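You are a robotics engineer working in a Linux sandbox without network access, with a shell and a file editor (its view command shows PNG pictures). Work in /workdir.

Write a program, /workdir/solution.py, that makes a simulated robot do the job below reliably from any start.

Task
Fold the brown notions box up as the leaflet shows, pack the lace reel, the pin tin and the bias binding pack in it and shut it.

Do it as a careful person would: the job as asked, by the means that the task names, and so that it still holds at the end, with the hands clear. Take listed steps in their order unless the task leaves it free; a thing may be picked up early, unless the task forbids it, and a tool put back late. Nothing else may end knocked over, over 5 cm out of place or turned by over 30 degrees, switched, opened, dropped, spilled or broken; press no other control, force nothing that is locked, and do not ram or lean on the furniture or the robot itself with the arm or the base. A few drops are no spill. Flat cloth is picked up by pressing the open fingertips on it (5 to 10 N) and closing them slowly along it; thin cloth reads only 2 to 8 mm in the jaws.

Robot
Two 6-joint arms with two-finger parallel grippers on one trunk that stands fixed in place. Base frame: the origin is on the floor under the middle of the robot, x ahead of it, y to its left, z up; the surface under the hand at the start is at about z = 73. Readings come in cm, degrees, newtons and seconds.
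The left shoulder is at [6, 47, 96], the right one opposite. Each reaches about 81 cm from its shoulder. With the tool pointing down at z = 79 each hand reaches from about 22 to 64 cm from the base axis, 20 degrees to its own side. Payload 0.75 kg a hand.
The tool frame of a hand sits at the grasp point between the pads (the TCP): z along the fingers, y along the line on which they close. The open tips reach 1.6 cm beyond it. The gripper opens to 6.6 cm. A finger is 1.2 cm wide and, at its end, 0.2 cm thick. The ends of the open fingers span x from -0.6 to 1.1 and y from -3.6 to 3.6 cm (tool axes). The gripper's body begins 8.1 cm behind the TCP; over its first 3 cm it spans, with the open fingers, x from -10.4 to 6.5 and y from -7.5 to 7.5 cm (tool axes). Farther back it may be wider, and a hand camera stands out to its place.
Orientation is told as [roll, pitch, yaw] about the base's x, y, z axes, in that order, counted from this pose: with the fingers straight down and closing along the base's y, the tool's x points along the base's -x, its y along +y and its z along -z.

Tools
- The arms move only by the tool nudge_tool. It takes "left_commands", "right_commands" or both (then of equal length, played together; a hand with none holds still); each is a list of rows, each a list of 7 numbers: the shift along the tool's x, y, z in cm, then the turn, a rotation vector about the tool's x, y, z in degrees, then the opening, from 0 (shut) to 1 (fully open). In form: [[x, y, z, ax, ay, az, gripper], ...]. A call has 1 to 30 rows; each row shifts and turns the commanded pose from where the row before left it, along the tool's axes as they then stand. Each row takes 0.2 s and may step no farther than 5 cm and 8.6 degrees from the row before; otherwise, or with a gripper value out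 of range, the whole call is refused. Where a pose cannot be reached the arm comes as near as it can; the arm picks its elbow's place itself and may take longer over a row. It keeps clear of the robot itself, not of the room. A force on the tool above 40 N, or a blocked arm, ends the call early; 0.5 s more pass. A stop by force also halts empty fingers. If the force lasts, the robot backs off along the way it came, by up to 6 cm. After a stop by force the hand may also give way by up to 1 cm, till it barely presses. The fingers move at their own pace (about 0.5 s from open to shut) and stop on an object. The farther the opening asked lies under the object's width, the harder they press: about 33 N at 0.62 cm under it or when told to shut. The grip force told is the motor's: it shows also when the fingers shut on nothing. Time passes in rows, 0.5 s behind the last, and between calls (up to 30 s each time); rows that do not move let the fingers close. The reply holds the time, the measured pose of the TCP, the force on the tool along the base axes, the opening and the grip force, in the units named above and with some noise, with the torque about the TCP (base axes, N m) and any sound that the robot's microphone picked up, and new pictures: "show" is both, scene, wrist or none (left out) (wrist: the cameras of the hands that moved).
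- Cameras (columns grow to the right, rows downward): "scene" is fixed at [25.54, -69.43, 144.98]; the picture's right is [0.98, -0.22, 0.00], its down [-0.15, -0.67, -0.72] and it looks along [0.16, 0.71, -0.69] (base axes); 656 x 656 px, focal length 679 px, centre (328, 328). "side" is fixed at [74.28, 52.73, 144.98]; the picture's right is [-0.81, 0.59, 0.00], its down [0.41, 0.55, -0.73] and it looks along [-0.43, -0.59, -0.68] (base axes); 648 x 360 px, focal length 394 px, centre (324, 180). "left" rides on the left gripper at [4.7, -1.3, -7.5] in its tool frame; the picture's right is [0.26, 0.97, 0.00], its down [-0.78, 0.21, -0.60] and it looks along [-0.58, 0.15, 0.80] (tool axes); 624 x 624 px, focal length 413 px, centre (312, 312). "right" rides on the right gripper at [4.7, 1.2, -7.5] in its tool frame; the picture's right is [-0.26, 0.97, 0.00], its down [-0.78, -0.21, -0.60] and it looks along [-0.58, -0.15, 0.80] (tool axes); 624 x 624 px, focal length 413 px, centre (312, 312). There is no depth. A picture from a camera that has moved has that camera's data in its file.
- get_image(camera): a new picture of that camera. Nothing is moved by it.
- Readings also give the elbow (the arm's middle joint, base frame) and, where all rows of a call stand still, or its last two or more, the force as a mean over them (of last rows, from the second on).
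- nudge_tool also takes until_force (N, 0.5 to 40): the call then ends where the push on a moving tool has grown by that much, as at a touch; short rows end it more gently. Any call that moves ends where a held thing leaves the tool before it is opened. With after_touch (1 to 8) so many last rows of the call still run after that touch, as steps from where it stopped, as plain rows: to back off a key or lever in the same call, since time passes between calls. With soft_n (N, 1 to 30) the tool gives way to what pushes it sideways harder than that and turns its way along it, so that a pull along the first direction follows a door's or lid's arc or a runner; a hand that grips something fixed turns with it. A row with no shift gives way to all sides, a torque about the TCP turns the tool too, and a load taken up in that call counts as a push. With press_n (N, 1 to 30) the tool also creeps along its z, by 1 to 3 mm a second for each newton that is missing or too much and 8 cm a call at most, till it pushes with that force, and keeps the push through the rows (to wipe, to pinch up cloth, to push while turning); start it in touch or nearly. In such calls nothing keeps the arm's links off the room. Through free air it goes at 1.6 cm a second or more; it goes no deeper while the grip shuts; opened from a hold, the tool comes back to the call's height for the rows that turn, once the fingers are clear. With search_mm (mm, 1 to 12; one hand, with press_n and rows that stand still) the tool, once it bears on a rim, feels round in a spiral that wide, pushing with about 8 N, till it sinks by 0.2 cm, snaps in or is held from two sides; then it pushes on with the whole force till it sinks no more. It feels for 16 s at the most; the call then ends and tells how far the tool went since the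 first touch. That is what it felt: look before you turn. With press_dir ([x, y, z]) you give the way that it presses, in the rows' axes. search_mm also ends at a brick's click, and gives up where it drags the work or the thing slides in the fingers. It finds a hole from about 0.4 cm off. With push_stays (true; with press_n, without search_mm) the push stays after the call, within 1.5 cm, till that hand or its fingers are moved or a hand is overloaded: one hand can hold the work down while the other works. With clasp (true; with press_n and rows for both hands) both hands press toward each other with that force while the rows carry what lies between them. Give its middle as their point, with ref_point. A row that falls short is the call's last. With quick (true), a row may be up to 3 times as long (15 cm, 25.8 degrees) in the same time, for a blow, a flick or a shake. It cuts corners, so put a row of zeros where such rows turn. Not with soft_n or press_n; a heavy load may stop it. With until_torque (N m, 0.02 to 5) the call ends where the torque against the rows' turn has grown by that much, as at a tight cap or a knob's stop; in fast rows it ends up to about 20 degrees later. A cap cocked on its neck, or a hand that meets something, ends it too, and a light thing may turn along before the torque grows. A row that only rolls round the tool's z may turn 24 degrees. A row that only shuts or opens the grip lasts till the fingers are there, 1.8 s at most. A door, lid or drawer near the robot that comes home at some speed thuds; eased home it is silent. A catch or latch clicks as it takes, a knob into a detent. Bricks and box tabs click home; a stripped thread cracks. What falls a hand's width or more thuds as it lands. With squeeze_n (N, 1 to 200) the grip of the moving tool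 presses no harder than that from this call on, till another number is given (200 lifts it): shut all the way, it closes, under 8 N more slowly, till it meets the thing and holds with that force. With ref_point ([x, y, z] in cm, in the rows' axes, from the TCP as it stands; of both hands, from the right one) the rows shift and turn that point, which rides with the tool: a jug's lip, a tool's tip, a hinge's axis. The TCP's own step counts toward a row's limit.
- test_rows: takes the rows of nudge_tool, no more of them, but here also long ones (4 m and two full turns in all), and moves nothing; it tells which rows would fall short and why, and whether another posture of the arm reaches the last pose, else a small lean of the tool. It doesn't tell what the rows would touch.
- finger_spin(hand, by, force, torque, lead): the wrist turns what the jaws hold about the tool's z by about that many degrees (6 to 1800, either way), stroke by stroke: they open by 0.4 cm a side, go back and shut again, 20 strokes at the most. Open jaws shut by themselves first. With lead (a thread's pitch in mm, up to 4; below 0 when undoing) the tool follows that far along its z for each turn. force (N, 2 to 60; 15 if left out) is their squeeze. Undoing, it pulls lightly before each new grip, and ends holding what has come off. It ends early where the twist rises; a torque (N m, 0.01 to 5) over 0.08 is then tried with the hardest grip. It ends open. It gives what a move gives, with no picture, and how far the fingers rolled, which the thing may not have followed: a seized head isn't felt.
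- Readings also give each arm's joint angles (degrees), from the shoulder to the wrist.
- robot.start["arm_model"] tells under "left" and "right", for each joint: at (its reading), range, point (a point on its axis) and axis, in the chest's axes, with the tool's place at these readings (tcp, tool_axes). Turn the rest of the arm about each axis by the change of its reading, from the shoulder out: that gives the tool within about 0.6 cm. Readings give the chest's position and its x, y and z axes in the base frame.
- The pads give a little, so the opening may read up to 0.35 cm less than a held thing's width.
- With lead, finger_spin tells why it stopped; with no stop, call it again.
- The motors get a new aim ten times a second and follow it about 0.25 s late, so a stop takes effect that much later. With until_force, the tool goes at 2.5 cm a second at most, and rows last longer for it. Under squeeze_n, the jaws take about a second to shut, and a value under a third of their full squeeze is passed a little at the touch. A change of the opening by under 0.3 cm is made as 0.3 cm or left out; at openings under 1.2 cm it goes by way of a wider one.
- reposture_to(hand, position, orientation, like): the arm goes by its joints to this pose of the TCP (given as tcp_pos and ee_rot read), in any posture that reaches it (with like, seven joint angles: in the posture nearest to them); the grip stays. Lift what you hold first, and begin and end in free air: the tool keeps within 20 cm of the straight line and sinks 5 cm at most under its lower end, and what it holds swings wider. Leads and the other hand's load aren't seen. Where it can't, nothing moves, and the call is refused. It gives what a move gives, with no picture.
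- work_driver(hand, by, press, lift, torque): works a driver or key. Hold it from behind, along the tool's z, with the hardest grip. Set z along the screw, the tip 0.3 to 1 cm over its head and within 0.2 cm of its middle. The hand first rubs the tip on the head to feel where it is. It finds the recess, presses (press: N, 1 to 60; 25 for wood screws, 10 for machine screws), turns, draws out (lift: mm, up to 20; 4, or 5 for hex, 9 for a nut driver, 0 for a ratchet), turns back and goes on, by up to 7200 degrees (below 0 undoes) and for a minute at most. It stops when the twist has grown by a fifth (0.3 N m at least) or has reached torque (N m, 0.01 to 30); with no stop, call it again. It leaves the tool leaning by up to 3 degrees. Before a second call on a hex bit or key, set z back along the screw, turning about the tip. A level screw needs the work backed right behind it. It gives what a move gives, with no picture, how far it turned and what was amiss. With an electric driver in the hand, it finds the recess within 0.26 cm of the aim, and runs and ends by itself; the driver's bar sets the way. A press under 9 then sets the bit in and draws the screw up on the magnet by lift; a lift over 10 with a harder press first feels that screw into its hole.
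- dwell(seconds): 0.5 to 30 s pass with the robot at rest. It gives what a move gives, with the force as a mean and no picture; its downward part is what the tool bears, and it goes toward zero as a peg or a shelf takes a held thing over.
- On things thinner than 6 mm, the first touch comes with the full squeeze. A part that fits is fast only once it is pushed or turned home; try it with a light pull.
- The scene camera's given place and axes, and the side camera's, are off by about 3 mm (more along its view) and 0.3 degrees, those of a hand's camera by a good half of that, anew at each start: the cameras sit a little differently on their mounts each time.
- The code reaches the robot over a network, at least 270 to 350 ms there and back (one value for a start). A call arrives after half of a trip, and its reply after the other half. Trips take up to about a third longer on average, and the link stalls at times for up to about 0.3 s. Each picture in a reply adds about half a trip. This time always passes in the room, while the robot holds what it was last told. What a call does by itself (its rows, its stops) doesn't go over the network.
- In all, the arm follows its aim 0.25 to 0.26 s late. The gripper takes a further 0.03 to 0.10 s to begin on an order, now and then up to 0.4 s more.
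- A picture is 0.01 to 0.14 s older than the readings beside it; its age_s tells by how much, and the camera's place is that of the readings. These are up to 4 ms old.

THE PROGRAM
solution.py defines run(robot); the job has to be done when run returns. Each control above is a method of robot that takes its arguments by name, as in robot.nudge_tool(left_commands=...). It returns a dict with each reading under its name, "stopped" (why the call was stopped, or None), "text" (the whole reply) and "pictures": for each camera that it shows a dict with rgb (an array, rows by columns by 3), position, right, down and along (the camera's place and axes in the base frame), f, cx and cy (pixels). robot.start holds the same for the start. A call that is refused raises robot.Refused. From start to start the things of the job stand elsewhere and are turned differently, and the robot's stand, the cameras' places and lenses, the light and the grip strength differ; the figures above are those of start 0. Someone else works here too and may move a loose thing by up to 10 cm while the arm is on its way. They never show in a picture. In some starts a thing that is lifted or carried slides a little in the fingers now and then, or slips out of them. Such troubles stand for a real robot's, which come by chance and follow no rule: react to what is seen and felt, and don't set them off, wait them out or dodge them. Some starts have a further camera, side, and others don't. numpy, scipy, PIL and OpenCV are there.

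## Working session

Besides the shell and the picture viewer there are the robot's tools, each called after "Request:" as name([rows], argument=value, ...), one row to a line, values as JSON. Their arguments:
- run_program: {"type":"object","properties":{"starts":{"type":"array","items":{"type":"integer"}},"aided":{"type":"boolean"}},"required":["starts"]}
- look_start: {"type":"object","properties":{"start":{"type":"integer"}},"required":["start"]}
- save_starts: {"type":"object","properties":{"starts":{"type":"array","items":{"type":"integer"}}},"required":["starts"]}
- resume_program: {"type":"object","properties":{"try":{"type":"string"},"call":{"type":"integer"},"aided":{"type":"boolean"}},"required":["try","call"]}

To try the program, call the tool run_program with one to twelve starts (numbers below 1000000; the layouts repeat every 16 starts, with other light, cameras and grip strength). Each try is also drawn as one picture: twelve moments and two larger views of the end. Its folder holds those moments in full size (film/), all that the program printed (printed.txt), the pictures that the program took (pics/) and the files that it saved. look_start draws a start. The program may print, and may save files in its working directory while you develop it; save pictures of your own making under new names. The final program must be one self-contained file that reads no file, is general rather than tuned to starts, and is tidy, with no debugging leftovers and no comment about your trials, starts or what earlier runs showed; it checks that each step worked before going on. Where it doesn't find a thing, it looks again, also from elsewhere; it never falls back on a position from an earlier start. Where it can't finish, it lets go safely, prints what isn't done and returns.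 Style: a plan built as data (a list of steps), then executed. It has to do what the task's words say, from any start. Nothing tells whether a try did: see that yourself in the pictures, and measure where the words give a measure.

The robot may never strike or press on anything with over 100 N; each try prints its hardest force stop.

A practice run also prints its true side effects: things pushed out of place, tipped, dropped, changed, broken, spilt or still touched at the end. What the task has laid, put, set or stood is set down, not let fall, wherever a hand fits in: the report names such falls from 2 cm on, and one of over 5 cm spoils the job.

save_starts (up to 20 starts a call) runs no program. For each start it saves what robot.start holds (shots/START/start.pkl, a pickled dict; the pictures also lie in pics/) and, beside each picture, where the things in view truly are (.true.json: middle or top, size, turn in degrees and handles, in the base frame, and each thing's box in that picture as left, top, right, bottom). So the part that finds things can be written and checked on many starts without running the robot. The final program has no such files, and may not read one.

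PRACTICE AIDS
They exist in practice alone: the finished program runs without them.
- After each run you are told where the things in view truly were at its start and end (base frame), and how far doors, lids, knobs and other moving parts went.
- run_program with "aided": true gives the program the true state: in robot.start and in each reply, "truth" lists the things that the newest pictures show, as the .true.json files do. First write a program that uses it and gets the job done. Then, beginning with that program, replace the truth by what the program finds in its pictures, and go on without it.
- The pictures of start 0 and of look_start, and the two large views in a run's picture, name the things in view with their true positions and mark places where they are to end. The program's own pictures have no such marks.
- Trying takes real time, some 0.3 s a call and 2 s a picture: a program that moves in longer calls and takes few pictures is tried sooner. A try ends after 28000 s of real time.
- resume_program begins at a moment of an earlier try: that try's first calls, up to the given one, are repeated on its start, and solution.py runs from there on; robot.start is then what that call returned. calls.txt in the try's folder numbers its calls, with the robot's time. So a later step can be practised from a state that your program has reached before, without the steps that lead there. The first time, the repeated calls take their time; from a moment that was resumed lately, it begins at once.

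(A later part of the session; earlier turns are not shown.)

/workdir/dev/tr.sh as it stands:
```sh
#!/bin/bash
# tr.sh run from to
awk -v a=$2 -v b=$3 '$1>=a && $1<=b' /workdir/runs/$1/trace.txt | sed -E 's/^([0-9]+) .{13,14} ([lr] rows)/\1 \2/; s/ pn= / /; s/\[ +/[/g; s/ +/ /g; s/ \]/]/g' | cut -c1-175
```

```bash
cd /workdir; cat src/80_lid* src/85_shut*
```

```text
# ---------------------------------------------------------------------------------- back wall, wings and flap

TAPER = 18.0  # the angle between the side of a finger and its axis


def square_ear(job, name):
    hold_lid(job)
    sweep_ear(job, job.front, name)
    job.creased.add(name)
    look(job, job.front, job.box.outside(name, 3), name, distance=24)


def inspect_lid(job, *names, swing=35):
    arm, point = job.back, job.box.outside("lid", 8)
    look(job, arm, point, *names, axes=arm_axes(arm, point, 10), distance=27, height=HIGH, swing=swing)


def raise_back_wall(job):
    """Tip the box forward so that the lid leaves the table, get under the lid and push the back wall upright."""
    seize_wall(job, LID_STATION, 0)
    arm, box, grip = job.back, job.box, job.front.aim()
    pivot, axes = box.point("floor", 0, -7.05, -SKIN), leaning(box.place[2] - 90, 55)

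    def tipped(angle):
        rotation = turn(box.across * angle)
        return grip._replace(position=pivot + rotation @ (grip.position - pivot), axes=rotation @ grip.axes)

    def lifting(wall, lid=0.0, gap=0.0):
        return fingertip(box.bent({"back wall": wall, "lid": lid}).outside("flap", 2, gap), axes, corner=-0.6).opened(3)

    first = box["back wall"]
    under, tilt = lifting(max(18, first - 10)), max(0, 18 - first)
    arm.travel(under.shifted(6 * box.backward), 82 if first < 10 else HIGH)
    job.front.go(tipped(tilt / 2), tipped(tilt))
    arm.go(under)
    job.link.move({arm: [lifting(32), lifting(40), lifting(48)],
                   job.front: [tipped(tilt * 0.6), tipped(0), tipped(0).against(8 * UP)]}, step=1.5)
    arm.go(*(lifting(wall, 8) for wall in range(50, 91, 10)), *[lifting(90, 14)] * 2,
           *map(lifting, range(85, 34, -10)), lifting(35, gap=1.5), lifting(35, gap=1.5).shifted(7 * box.backward), step=1.8)
    job.box = box.bent({"back wall": sprung_back(86)})
    inspect_lid(job, "back wall", "lid", swing=45)


class Wing:
    """The back hand at work on a wing of the raised lid, with one edge of its fingers along the crease."""

    def __init__(self, box, name):
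        self.origin = box.point("lid", PANELS[name].hinge[0], 20.4)
        self.outward, self.up, self.along = box.hinge(name)[1], box.normal("lid"), -box.frame("lid")[0][:, 1]

    def ray(self, angle):
        return self.outward * cos(angle) + self.up * sin(angle)

    def aim(self, angle, distance, taper, sense, width):
        axes = tool_axes(self.along * cos(taper) + self.ray(angle) * sin(taper), sense * self.ray(angle + 90))
        return fingertip(self.origin + distance * self.ray(angle), axes).opened(width)

    def holding(self, sense, angle, width=0.0):
        return self.aim(angle, 2.7, -TAPER, sense, width)

    def pinching(self, sense, angle, play=0.0):
        """The jaws across the wing and the lid, both from outside."""
        half, lead = 90 - angle / 2, np.interp(angle, (60, 90), (0, 0.4))
        return self.aim(180 - half, 3.1 * cos(half) - 0.63 + lead, TAPER, sense, 6.2 * sin(half) + 0.3 + play)

    def drawn_back(self, aim):
        return aim.shifted(-10 * self.along)


def easier_sense(arm, plan):
    """Which way round the jaws go through a plan with the least twist of the wrist."""
    senses = [sense for sense in (1, -1) if arm.reaches(plan(sense))]
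    if not senses:
        raise Trouble(f"the work is out of the {arm.name} hand's reach")
    return min(senses, key=lambda sense: max(abs(arm.inverse(*aim[:2])[5]) for aim in plan(sense)))


def turn_wing(job, arm, name):
    """Take a wing by its faces and turn it past upright."""
    wing, angles = Wing(job.box, name), np.linspace(job.box[name], 116, 16)
    holding = partial(wing.holding, easier_sense(arm, lambda sense: [wing.holding(sense, angle) for angle in angles]))
    arm.travel(wing.drawn_back(holding(angles[0], 4)), HIGH)
    arm.go(*[holding(angles[0], 4)] * 2, *[holding(angles[0])] * 4, *map(holding, angles), holding(angles[-1]),
           spin=8, squeeze_n=200)
    arm.go(*map(holding, np.linspace(angles[-1], 62, 8)), *[holding(62, 2.5)] * 3, wing.drawn_back(holding(62, 2.5)), spin=8)
    job.box = job.box.bent({name: sprung_back(angles[-1] - 3)})


def flatten_wing(job, arm, name):
    """Squeeze a half raised wing nearly flat on to the lid, so that it springs back to about square.
    The squeeze pushes the lid sideways, which the front hand braces for."""
    wing, angles = Wing(job.box, name), np.linspace(job.box[name], 163 if job.box[name] < 75 else 180, 18)
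    pinching = partial(wing.pinching, easier_sense(arm, lambda sense: [wing.pinching(sense, angle) for angle in angles]))
    grip = job.front.aim()
    arm.travel(wing.drawn_back(pinching(angles[0]).opened(OPEN)), HIGH)
    arm.go(*[pinching(angles[0]).opened(OPEN)] * 2)
    job.front.go(grip._replace(load=grip.load + grip.against(-2 * wing.outward, wing.origin).load))
    arm.go(*(pinching(angle, -0.2) for angle in angles), *[pinching(angles[-1], -0.2)] * 3, squeeze_n=200)
    arm.go(*map(pinching, np.linspace(158, 85, 11)), *[pinching(85, 1.6)] * 2, wing.drawn_back(pinching(85, 1.6)))
    job.front.go(grip)
    job.box = job.box.bent({name: 92})


def fold_wing(job, name):
    seize_wall(job, NEAR_WING_STATION if job.box.hinge(name)[1][0] < 0 else LID_STATION, 16)
    (turn_wing if job.box[name] < 48 else flatten_wing)(job, job.back, name)
    inspect_lid(job, "back wall", "lid", name, swing=40)


def fold_flap(job):
    """Take the flap by its faces and bend it square; half sprung back, it will hold the shut lid."""
    seize_wall(job, LID_STATION, 8)
    arm, box = job.back, job.box
    wall, first = box["back wall"], box["flap"]

    def holding(share, flap, width=0.0):
        bent = box.bent({"back wall": wall + share * (20 - box["lid"] - wall), "flap": flap})
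        axes = tool_axes(-bent.frame("flap")[0][:, 1], sense * bent.normal("flap"))
        return fingertip(bent.outside("flap", 1.6, -SKIN), axes).opened(width)

    sense = -job.way
    start, last = holding(0, first, 4), holding(0.2, 48, 2.5)
    arm.travel(start.shifted(-6 * start.axes[:, 2]), HIGH)
    arm.go(start, start, *[holding(0, first)] * 4,
           *(holding(share, first + share * (96 - first)) for share in np.linspace(0, 1, 13)), holding(1, 96), spin=8, squeeze_n=200)
    arm.go(*(holding(0.2 + 0.8 * share, 50 + 46 * share) for share in np.linspace(1, 0, 7)), *[last] * 3,
           last.shifted(-5 * last.axes[:, 2]), spin=8)
    job.box = box.bent({"flap": sprung_back(94)})
    inspect_lid(job, "back wall", "lid", "flap", swing=40)


# ---------------------------------------------------------------------------------- packing and shutting

def inspect_inside(job, arm, *names):
    """Look down into the box and note where the named goods lie on its floor."""
    point = job.box.point("floor", 0, 0)
    rest(job, job.other(arm))
    view = look(job, arm, point + 5 * heading(bearing(arm, point)), distance=30, height=HIGH)
    for name in names:
        place = spot_packed(GOODS[name], view, job.box)
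        if place is not None:
            job.packed[name] = place
            job.goods.pop(name, None)


def stand_box(job):
    rest(job, job.back)
    seize_wall(job, LAST_STATION, 0)
    release_wall(job)
    inspect_inside(job, job.front)


def is_ready(job):
    return not job.holding and stands_at(job, job.station(LAST_STATION), 2)


def pack(job, name):
    """Take a thing from the table, or from where it has fallen in the box, and set it in its place."""
    if not is_ready(job):
        stand_box(job)
    for arm in job.arms:
        if name not in job.goods and name not in job.packed:
            inspect_inside(job, arm, name)
    if name in job.packed:
        if is_packed(job, name):
            return
        grasp = choose_grasp(job, name)
        rest(job, job.other(grasp.arm))
        grasp.arm.travel(gripping(grasp).raised(7), HIGH)
        del job.packed[name]
        take(job, grasp)
    else:
        pick_up(job, name, True)
    job.placed.discard(name)
    goal = in_slot(job.grasp, job.box)
    if goal.skew or goal.lean > 15 or not feasible(goal):
        return park(job)
    from_behind = (job.grasp.foot - job.box.point("floor", 0, 7)) @ job.box.backward > 0
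    set_down(job, goal, job.box.outside("flap", 4)[2] + 3 if from_behind else TABLE + 8)
    job.placed.add(name)
    inspect_inside(job, goal.arm, name, *job.packed)


def is_packed(job, name):
    """Whether a thing was seen in the box, and either lies where it was set or cannot be taken again."""
    if name not in job.packed:
        return False
    off = np.linalg.norm(job.packed[name][:2] - job.box.point("floor", *GOODS[name].slot)[:2])
    return name in job.placed and off < 1.2 or choose_grasp(job, name) is None


class Shutting:
    """The aims of both hands while they shut the lid."""

    def __init__(self, job):
        self.box, self.front, self.back = job.box, job.front, job.back

    def anchor(self, v, height=0.0, force=0.0):
        """The front hand, lying low, with its open fingers on the wall top."""
        return fingertip(self.box.point("floor", 0, v, 4.85 + height), leaning(self.box.place[2] + 90, 63),
                         corner=0.6, force=force * UP).opened(4)

    def on_lid(self, wall, lid, lean, distance, gap, width, rear, force):
        axes = leaning(self.box.place[2] - 90, lean) @ turn(-90 * self.back.side * UP)
        point = self.box.bent({"back wall": wall, "lid": lid}).outside("lid", distance, gap)
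        return fingertip(point, axes, width, rear * np.sign(axes[:, 1] @ self.box.backward), force=force)

    def raising(self, wall, lid, gap=0.2, force=0.0):
        """The back hand with its upper finger behind the lid; it opens and slides down as the lid bends."""
        distance, width = np.interp(lid, (0, 12, 36), (10.5, 9.5, 7.3)), np.interp(lid, (2, 24), (0, OPEN))
        slope = max(0, 63 - wall - lid)
        push = -force * self.box.bent({"back wall": wall, "lid": lid}).normal("lid")
        return self.on_lid(wall, lid, 50, distance, gap + 2.3 * sin(slope) / cos(slope), width, -1, push)

    def lowering(self, lid, down=0.0, forward=0.0, gap=0.0):
        """The back hand with both open fingertips on the lid; the rear one, by the hinge, holds the box down."""
        return self.on_lid(90, lid, 90 - lid, 0.7, gap, OPEN, 1, down * UP + forward * self.box.backward)

    def tucking(self, lid, flap, force=0.0, gap=0.0):
        """The front hand with the back of its shut fingers against the edge of the flap."""
        box = self.box.bent({"back wall": 90, "lid": lid, "flap": flap})
        edge, slope = box.outside("flap", 3.9), np.clip(lid + flap - 165, -20, 5)
        drop = min(2, edge[2] - TABLE - 6.1)
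        tip = edge - drop * UP + (drop * sin(slope) / cos(slope) - 0.2 - gap) * box.backward
        axes = leaning(box.place[2] + 90, slope + 23 + 0.7 * (lid - 64)) @ turn(-90 * self.front.side * UP)
        return fingertip(tip, axes).against(-force * (cos(slope + 20) * box.backward + sin(slope + 20) * UP), edge)


def raise_lid(job):
    """While the front hand holds the box, push the back wall upright and the lid forward."""
    front, back = job.front, job.back
    rest(job, front)
    inspect_lid(job, "back wall", "lid", "flap", swing=20)
    inspect_inside(job, front)
    aims, wall, lid = Shutting(job), job.box["back wall"], job.box["lid"]
    front.travel(aims.anchor(-6, 3), 84)
    front.go(aims.anchor(-6, 0.5), aims.anchor(-6), aims.anchor(-6, force=16), step=1)
    start = aims.raising(wall, lid, 1.2)
    back.travel(start.shifted(-6 * start.axes[:, 2]), HIGH)
    job.box = job.box.bent({"back wall": 48, "lid": 40})
    back.go(start, *(aims.raising(angle, lid, force=1) for angle in np.linspace(wall + 5, 90, 7)),
            *(aims.raising(90, angle, force=2) for angle in np.linspace(lid, max(lid, 36), 4)))
    for _ in range(3):
        back.go(aims.lowering(45, 2, 2), aims.lowering(53, 2, 2), aims.lowering(61, 3, 2))
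        if back.miss(-job.box.backward) < 0.45:
            break
        back.go(aims.lowering(45, gap=0.6).shifted(0.5 * job.box.backward))


def tuck_flap(job):
    """While the back hand holds the box down and lowers the lid, bend the flap in behind the front wall."""
    front, back, aims, flap = job.front, job.back, Shutting(job), job.box["flap"]
    back.go(aims.lowering(61, 12, 3))
    front.go(aims.anchor(-6), aims.anchor(-6.2, 0.6), aims.anchor(-9, 0.6), aims.anchor(-13, 1))
    back.go(aims.lowering(64, 15, 3))
    front.go(aims.anchor(-14, 2.5))
    front.travel(aims.tucking(64, flap, gap=3.5), TABLE + 6)
    front.go(*[aims.tucking(64, flap, gap=0.7)] * 4)

    def through(*stages):
        """Each stage: lid, flap and push for the front hand; lid and forward push for the back hand."""
        job.link.move({front: [aims.tucking(*stage[:3]) for stage in stages],
                       back: [aims.lowering(stage[3], 15, stage[4]) for stage in stages]}, step=0.35)

    through((64, flap + 6, 1.5, 64, 3), (64, 70, 3.5, 64, 4), (64, 85, 5.5, 64, 5), (64, 100, 6.5, 64, 5),
            (65, 108, 6.5, 65, 5))
    if front.miss(-job.box.backward) > 0.5:
        raise Trouble("the flap does not bend far enough")
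    through((69, 107, 6.5, 70, 5), (72, 105, 6.5, 76, 5))
    job.link.move({front: [aims.tucking(72, 105, gap=0.5), aims.tucking(72, 105, gap=5).raised(0.6)],
                   back: [aims.lowering(77, 15, 3), aims.lowering(78, 15, 2)]})
    if back.miss(UP) > 0.45:
        raise Trouble("the lid does not go down")


def leave_lid(job):
    """Draw the back hand off backward, so that a lid that has not caught can rise freely."""
    lid = 90 - np.degrees(np.arccos(-job.back.aim().axes[2, 2]))
    aims = [Shutting(job).lowering(angle, gap=0.7) for angle in np.linspace(lid, 45, 4)]
    job.back.go(*aims, aims[-1].shifted(11 * job.box.backward + 5 * UP))


def shut_lid(job):
    """Tuck the flap in, unless it is in already, and press the lid home."""
    if job.box["lid"] > 20:
        rest(job, *job.arms)
        inspect_shut(job)
        if is_shut(job):
            return
    back, ajar = job.back, job.box["back wall"] > 75
    if ajar:
        rest(job, job.front)
        back.travel(Shutting(job).lowering(78, gap=3), HIGH)
        back.go(Shutting(job).lowering(78), step=1)
    else:
        if not is_ready(job):
            stand_box(job)
        raise_lid(job)
    try:
        if not ajar:
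            tuck_flap(job)
        back.go(*(Shutting(job).lowering(angle, 15, (92 - angle) / 7) for angle in (80, 85, 92)), step=1)
    finally:
        leave_lid(job)
    rest(job, back)
    inspect_shut(job)


def inspect_shut(job):
    """Look from the front, where a lid that stands ajar or has sprung open shows best."""
    guesses = each_of(("back wall", "lid", "flap"), (89, 92, 87), (87, 78, 95), (48, 40, 52), (42, 10, 48))
    view = look(job, job.front, job.box.point("floor", 0, 0, 4), "lid", guesses=guesses,
                axes=leaning(job.box.place[2] + 90, 25), distance=30, height=HIGH, swing=15)
    top = np.array([job.box.point("floor", u, v, 4.9) for u, v in grid(span(7, 0.5), span(5, 0.5))])
    if is_shut(job) and sum(view.sample(colour, top)[0].sum() for colour in ("red", "purple")) > 12:
        job.box = job.box.bent(guesses[2])


def is_shut(job):
    return job.box["back wall"] > 80 and job.box["back wall"] + job.box["lid"] > 175
```

```bash
cd /workdir; dev/tr.sh 120_start10 463 560; cat runs/120_start10/log.txt | head -40
```

```text
464 shut the lid l rows=2 tip=[38.45 2.68 94.76] off=[-0.05 0.02 -0.24] rot=[0.2 0.4 -0.1] F=[-12. 16. -4.] w=6.6 g=0.1 
465 shut the lid l rows=13 tip=[30.12 32.86 97.52] off=[0.12 -0.14 0.12] rot=[-0.3 -0.1 -0.2] F=[6. -4. 3.] w=6.6 g=0.0 
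466 shut the lid r rows=2 tip=[37.99 -12.46 94.85] off=[-0.03 0.02 -0.15] rot=[-0.3 0.3 0.1] F=[1. 1. -6.] w=0.09 g=0.0 
467 shut the lid r rows=6 tip=[30.09 -32.82 97.48] off=[0.09 0.17 0.08] rot=[0.3 -0.1 0.1] F=[7. 4. 1.] w=6.58 g=0.0 
468 shut the lid r rows=17 tip=[37.93 -14.41 90.64] off=[-0.1 -0.11 -0.12] rot=[-0.1 -0.2 0.2] F=[1. 0. 4.] w=6.58 g=0.2 
472 shut the lid r rows=12 tip=[35.93 -11.26 86.02] off=[-0.06 -0.14 -0.04] rot=[-0. -0. 0.3] F=[-7. -9. -0.] w=6.58 g=0.1 
474 shut the lid r rows=11 tip=[39.36 -10.06 73.89] off=[0.1 -0.03 -0.06] rot=[-0.3 0. -0.2] F=[-0. -1. 4.] w=3.98 g=0.0 
475 shut the lid r rows=5 tip=[39.38 -10.01 73.81] off=[0.12 0.02 -0.14] rot=[-0.1 0. -0.3] F=[-3. -4. 5.] w=0.83 g=32.4 
476 shut the lid r rows=7 tip=[37.86 -6.62 73.83] off=[-0.14 -0.02 -0.12] rot=[-0. -0.1 0.4] F=[-8. -10. 1.] w=0.83 g=32.6 
477 shut the lid r rows=7 tip=[37.87 -6.58 79.77] off=[-0.13 0.02 -0.18] rot=[-0.1 0. 0.2] F=[1. 1. -6.] w=3.01 g=0.1 
478 shut the lid r rows=7 tip=[37.86 -6.57 94.84] off=[-0.15 0.03 -0.16] rot=[-0.1 -0.1 0.] F=[2. 1. -5.] w=3.01 g=0.1 
479 shut the lid r rows=10 tip=[35.97 -2.84 91.72] off=[-0.06 -0.12 0.16] rot=[-0.2 -0.2 0.] F=[1. 1. 4.] w=6.6 g=0.0 
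481 shut the lid r rows=3 tip=[35.93 -2.84 95.09] off=[-0.09 -0.11 0.09] rot=[-0.4 -0.1 0.2] F=[-0. 0. -5.] w=6.6 g=0.2 
482 shut the lid r rows=12 tip=[30.11 -32.88 97.51] off=[0.11 0.13 0.11] rot=[-0.1 -0.2 0.2] F=[7. 4. 2.] w=6.6 g=0.0 
483 shut the lid l rows=8 tip=[31.95 16.5 98.93] off=[-0.08 0.1 -0.29] rot=[0.5 0.3 -0.1] F=[-6. 7. -2.] w=6.6 g=0.1 
485 shut the lid l rows=8 tip=[30.02 33.06 97.45] off=[0.01 0.06 0.05] rot=[-0. -0.3 -0.1] F=[8. -4. 0.] w=6.6 g=0.0 
486 shut the lid r rows=14 tip=[36.39 -1.96 92.16] off=[-0.05 0.15 0.6] rot=[0.1 -0.3 -0.] F=[2. 2. 4.] w=6.6 g=0.1 
488 shut the lid r rows=25 tip=[37.98 -5.77 81.6] off=[0.2 0.03 0.06] rot=[0.1 -0.5 -0.1] F=[-3. -2. 4.] w=4.0 g=0.1 
489 shut the lid r rows=8 tip=[37.92 -5.57 78.8] off=[0.15 0.23 0.25] rot=[0.6 0.1 0.] F=[-3. -2. 22.] w=4.0 g=0.1 
490 shut the lid l rows=14 tip=[37.73 17.63 85.49] off=[0.2 0.02 -0.02] rot=[0.5 -0.1 0.1] F=[3. 0. 4.] w=6.6 g=0.0 
491 shut the lid l rows=14 tip=[37.55 4.19 81.11] off=[-0.12 -0.05 0.1] rot=[0. 0.3 0.2] F=[-6. 7. 8.] w=6.58 g=0.1 
492 shut the lid l rows=5 tip=[37.53 3.18 80.06] off=[-0.14 -0.21 0.04] rot=[-0.2 0.5 0.1] F=[-6. 7. 6.] w=6.58 g=0.1 
493 shut the lid l rows=2 tip=[37.5 3.12 79.99] off=[-0.17 -0.28 -0.03] rot=[-0. 0.3 -0.1] F=[-1. 5. 17.] w=6.51 g=0.1 
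494 shut the lid r rows=9 tip=[37.92 -12.9 79.44] off=[0.07 -0.1 -0.09] rot=[-0.1 0.1 -0.2] F=[6. 4. -8.] w=4.0 g=0.1 
495 shut the lid l rows=1 tip=[37.48 2.97 79.69] off=[-0.19 -0.32 -0.15] rot=[-0.3 0.3 -0.1] F=[-4. 6. 18.] w=6.49 g=0.1 
496 shut the lid r rows=1 tip=[37.88 -13.86 80.82] off=[0.02 -0.05 -0.21] rot=[-0.1 -0.2 -0.] F=[6. 3. -7.] w=4.0 g=0.0 
497 shut the lid r rows=30 tip=[36.02 -13.26 79.09] off=[-1.63 -0.62 -1.05] rot=[3.9 5.9 10.5] F=[-6. -6. 3.] w=0.0 g=25.6 
498 shut the lid r rows=3 tip=[37.85 -12.77 79.95] off=[0.01 -0.03 -0.17] rot=[-0.2 0. 0.1] F=[-1. -1. -2.] w=0.0 g=25.8 
499 shut the lid r rows=5 tip=[37.71 -9.98 80.17] off=[-0.11 -0.05 0.06] rot=[0.1 -0.1 0.2] F=[-7. -8. 1.] w=0.0 g=25.8 
500 shut the lid l rows=14 tip=[37.48 2.89 79.61] off=[-0.19 -0.36 -0.17] rot=[-0.3 0.1 -0.1] F=[-4. 6. 17.] w=6.51 g=0.0 
500 shut the lid r rows=14 tip=[37.01 -4.34 79.81] off=[-0.76 1.21 0.7] rot=[0.9 -0.5 1.4] F=[9. 8. -5.] w=0.0 g=25.4 
501 shut the lid l rows=4 tip=[37.52 2.64 78.98] off=[-0.16 -0.33 -0.08] rot=[-0.3 0.3 0.2] F=[-5. 10. 19.] w=6.58 g=0.0 
501 shut the lid r rows=4 tip=[37.05 -4.65 79.89] off=[-0.73 1.33 0.77] rot=[0.9 -0.7 1.1] F=[8. 8. -5.] w=0.0 g=25.1 
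502 shut the lid l rows=4 tip=[37.49 2.63 78.87] off=[-0.19 -0.3 -0.06] rot=[-0.4 0.2 0.1] F=[-4. 8. 18.] w=6.53 g=0.0 
502 shut the lid r rows=4 tip=[38.06 -11.01 79.53] off=[0.23 -0.01 -0.17] rot=[-0.1 -0.1 -0.3] F=[7. 6. -6.] w=0.0 g=26.1 
503 shut the lid l rows=4 tip=[37.5 2.5 78.29] off=[-0.17 -0.3 0.33] rot=[-0.7 0.6 0.1] F=[-10. 16. 23.] w=6.51 g=0.1 
504 shut the lid l rows=17 tip=[37.65 15.43 86.41] off=[0.1 -0.17 0.03] rot=[0. -0.1 0.1] F=[8. -5. -5.] w=6.6 g=0.0 
505 shut the lid l rows=4 tip=[37.56 15.49 94.83] off=[0.01 -0.1 -0.17] rot=[0.1 0. 0.1] F=[-1. -1. -6.] w=6.6 g=0.0 
506 shut the lid l rows=10 tip=[30.05 32.81 97.49] off=[0.05 -0.19 0.09] rot=[-0.2 -0. 0.2] F=[6. -3. 0.] w=6.6 g=0.0 
507 shut the lid r rows=7 tip=[37.86 -11.04 94.86] off=[0.04 -0.04 -0.14] rot=[-0.1 -0. 0.1] F=[-0. 2. -6.] w=0.0 g=25.8 
508 shut the lid r rows=15 tip=[37.93 -14.44 91.79] off=[0.07 0.01 1.03] rot=[-0.2 -0.2 0.1] F=[2. 0. 3.] w=6.55 g=0.0 
510 shut the lid r rows=3 tip=[37.87 -14.59 94.97] off=[0.01 -0.14 -0.02] rot=[-0.3 0.2 -0.] F=[2. 0. -6.] w=6.55 g=0.1 
511 shut the lid r rows=16 tip=[30.02 -33.03 97.44] off=[0.02 -0.03 0.04] rot=[0.1 -0.1 0.1] F=[8. 4. 1.] w=6.55 g=0.1 
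512 shut the lid r rows=17 tip=[37.78 -14.47 90.91] off=[-0.1 -0.03 0.14] rot=[-0. -0.2 -0.1] F=[-0. -0. 4.] w=6.55 g=0.1 
514 shut the lid r rows=3 tip=[37.72 -14.51 94.99] off=[-0.15 -0.07 -0.01] rot=[0. 0. 0.3] F=[1. 1. -7.] w=6.55 g=0.1 
515 shut the lid r rows=16 tip=[30.04 -32.95 97.53] off=[0.03 0.04 0.13] rot=[0.1 -0.2 -0.] F=[7. 5. -1.] w=6.55 g=0.0 
516 shut the lid l rows=8 tip=[32.11 14.88 98.53] off=[-0.03 0.09 -0.4] rot=[0.6 0.4 -0.1] F=[-5. 7. -2.] w=6.6 g=0.1 
518 shut the lid l rows=8 tip=[30.1 32.91 97.58] off=[0.1 -0.1 0.18] rot=[0.2 -0.2 -0.1] F=[7. -4. 1.] w=6.6 g=0.1 
519 shut the lid r rows=13 tip=[36.35 -2.65 91.7] off=[-0. 0.12 0.14] rot=[0. -0.3 -0.2] F=[0. 0. 4.] w=6.55 g=0.0 
521 shut the lid r rows=25 tip=[37.94 -5.95 81.63] off=[0.21 -0.02 0.1] rot=[-0.2 -0.2 0.1] F=[-4. -2. 4.] w=3.96 g=0.2 
522 shut the lid r rows=8 tip=[37.9 -5.73 78.82] off=[0.17 0.19 0.27] rot=[0.6 -0. -0.2] F=[-3. 1. 21.] w=3.96 g=0.1 
523 shut the lid l rows=14 tip=[37.59 16.04 85.2] off=[0.07 0.08 0.07] rot=[0.5 -0. 0.1] F=[3. 1. 4.] w=6.6 g=0.1 
524 shut the lid l rows=14 tip=[40.63 3.67 80.6] off=[2.88 1.29 1.66] rot=[-1.4 -1.1 3.3] F=[-4. 19. 23.] w=6.49 g=0.1 
525 shut the lid l rows=6 tip=[37.35 3.12 79.86] off=[-0.28 -0.16 -0.16] rot=[-0. 0.5 0.2] F=[-7. 9. 5.] w=6.6 g=0.2 
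526 shut the lid l rows=2 tip=[37.33 2.93 79.83] off=[-0.29 -0.35 -0.19] rot=[0.1 0.6 -0.1] F=[-5. 7. 16.] w=6.51 g=0.0 
527 shut the lid r rows=9 tip=[37.91 -12.98 79.47] off=[0.1 -0.05 -0.06] rot=[-0.2 -0.2 -0.2] F=[5. 4. -9.] w=3.96 g=0.1 
528 shut the lid l rows=1 tip=[37.35 2.77 79.69] off=[-0.28 -0.4 -0.15] rot=[-0.2 0.6 -0.1] F=[-4. 6. 18.] w=6.51 g=0.0 
529 shut the lid r rows=1 tip=[37.97 -13.98 80.98] off=[0.16 -0.05 -0.06] rot=[-0.1 -0.1 -0.1] F=[6. 3. -8.] w=3.96 g=0.0 
530 shut the lid r rows=30 tip=[36.16 -13.25 79.11] off=[-1.46 -0.56 -0.85] rot=[4. 5.6 10.7] F=[-6. -6. 2.] w=0.0 g=25.7 
531 shut the lid r rows=3 tip=[37.86 -12.77 79.83] off=[0.06 0. -0.11] rot=[0.2 0.2 -0.] F=[-2. -3. -2.] w=0.0 g=25.7 
532 shut the lid r rows=5 tip=[37.96 -10.75 79.72] off=[0.19 -0.74 -0.22] rot=[-0.8 0.2 -0.8] F=[-10. -13. 2.] w=0.0 g=25.8 
533 shut the lid l rows=13 tip=[37.56 2.89 79.62] off=[-0.07 -0.25 -0.16] rot=[0.1 0.9 0.6] F=[-4. 10. 18.] w=6.51 g=0.1 
533 shut the lid r rows=13 tip=[37.35 -5.05 79.24] off=[-0.37 0.64 0.14] rot=[0. 0. 0.7] F=[10. 6. -1.] w=0.0 g=25.9 
534 shut the lid l rows=4 tip=[37.55 2.56 79.] off=[-0.08 -0.28 -0.07] rot=[-0.2 0.8 0.7] F=[-6. 11. 19.] w=6.53 g=0.1 
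534 shut the lid r rows=4 tip=[37.39 -5.87 78.74] off=[-0.33 0.27 -0.35] rot=[-0.6 0.2 0.1] F=[9. 3. -12.] w=0.0 g=25.3 
535 shut the lid l rows=4 tip=[37.54 2.5 78.86] off=[-0.1 -0.31 -0.06] rot=[-0.1 0.4 0.6] F=[-4. 7. 18.] w=6.53 g=0.1 
535 shut the lid r rows=4 tip=[38.14 -11.13 79.69] off=[0.34 -0.01 -0.01] rot=[-0.1 -0.3 -0.2] F=[7. 6. -6.] w=0.0 g=25.5 
536 shut the lid l rows=4 tip=[37.53 2.29 78.] off=[-0.11 -0.39 0.04] rot=[-0.5 0.2 0.7] F=[-7. 8. 21.] w=6.58 g=0.0 
537 shut the lid l rows=17 tip=[37.69 15.41 86.48] off=[0.16 -0.06 0.1] rot=[-0.1 -0.1 0.2] F=[8. -6. -4.] w=6.6 g=0.1 
538 shut the lid l rows=4 tip=[37.61 15.52 95.01] off=[0.09 0.04 0.02] rot=[0.4 0.2 0.2] F=[0. -0. -6.] w=6.6 g=0.0 
539 shut the lid l rows=10 tip=[29.97 32.7 97.53] off=[-0.03 -0.29 0.13] rot=[-0.3 0.1 0.3] F=[8. -5. 1.] w=6.6 g=0.1 
540 shut the lid r rows=7 tip=[37.91 -11.21 94.92] off=[0.12 -0.09 -0.08] rot=[0. -0.1 -0.3] F=[1. 1. -5.] w=0.0 g=26.0 
541 shut the lid r rows=15 tip=[38.14 -14.58 91.5] off=[0.31 -0.01 0.73] rot=[0. -0.6 -0.1] F=[0. 0. 4.] w=6.55 g=0.1 
543 shut the lid l rows=8 tip=[29.88 32.93 100.38] off=[-0.12 -0.07 -0.02] rot=[0.2 0.2 0.2] F=[0. -1. -6.] w=6.6 g=0.1 
544 shut the lid r rows=8 tip=[37.99 -15.87 93.42] off=[0.16 -0.03 -0.06] rot=[-0.4 0.1 -0.1] F=[1. 1. -6.] w=6.55 g=0.0 
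545 shut the lid r rows=2 tip=[37.97 -15.86 94.94] off=[0.14 -0.03 -0.06] rot=[-0.1 -0.2 0.1] F=[1. 1. -5.] w=6.55 g=0.0 
546 shut the lid l rows=2 tip=[29.96 32.87 97.53] off=[-0.04 -0.13 0.13] rot=[0.2 0. 0.2] F=[0. -0. 4.] w=6.6 g=0.1 
547 shut the lid r rows=17 tip=[30.08 -32.84 97.54] off=[0.08 0.15 0.14] rot=[0.3 -0. 0.1] F=[7. 4. 0.] w=6.55 g=0.0 
463:shut the lid #509 t=1142 [37.7 -0.1  0.5] [ 0.2 -0.2 -0.5] BW=49/50 LID=54/52 LW=86/86 FL=56/16!
509:shut the lid #542 t=1228 [38.5 -0.8 -0.9] [ 0.1 -0.2  0.1] WT=90/93! BW=88/88 LID=94/94 FL=87/85
The box is folded, packed and shut.
```

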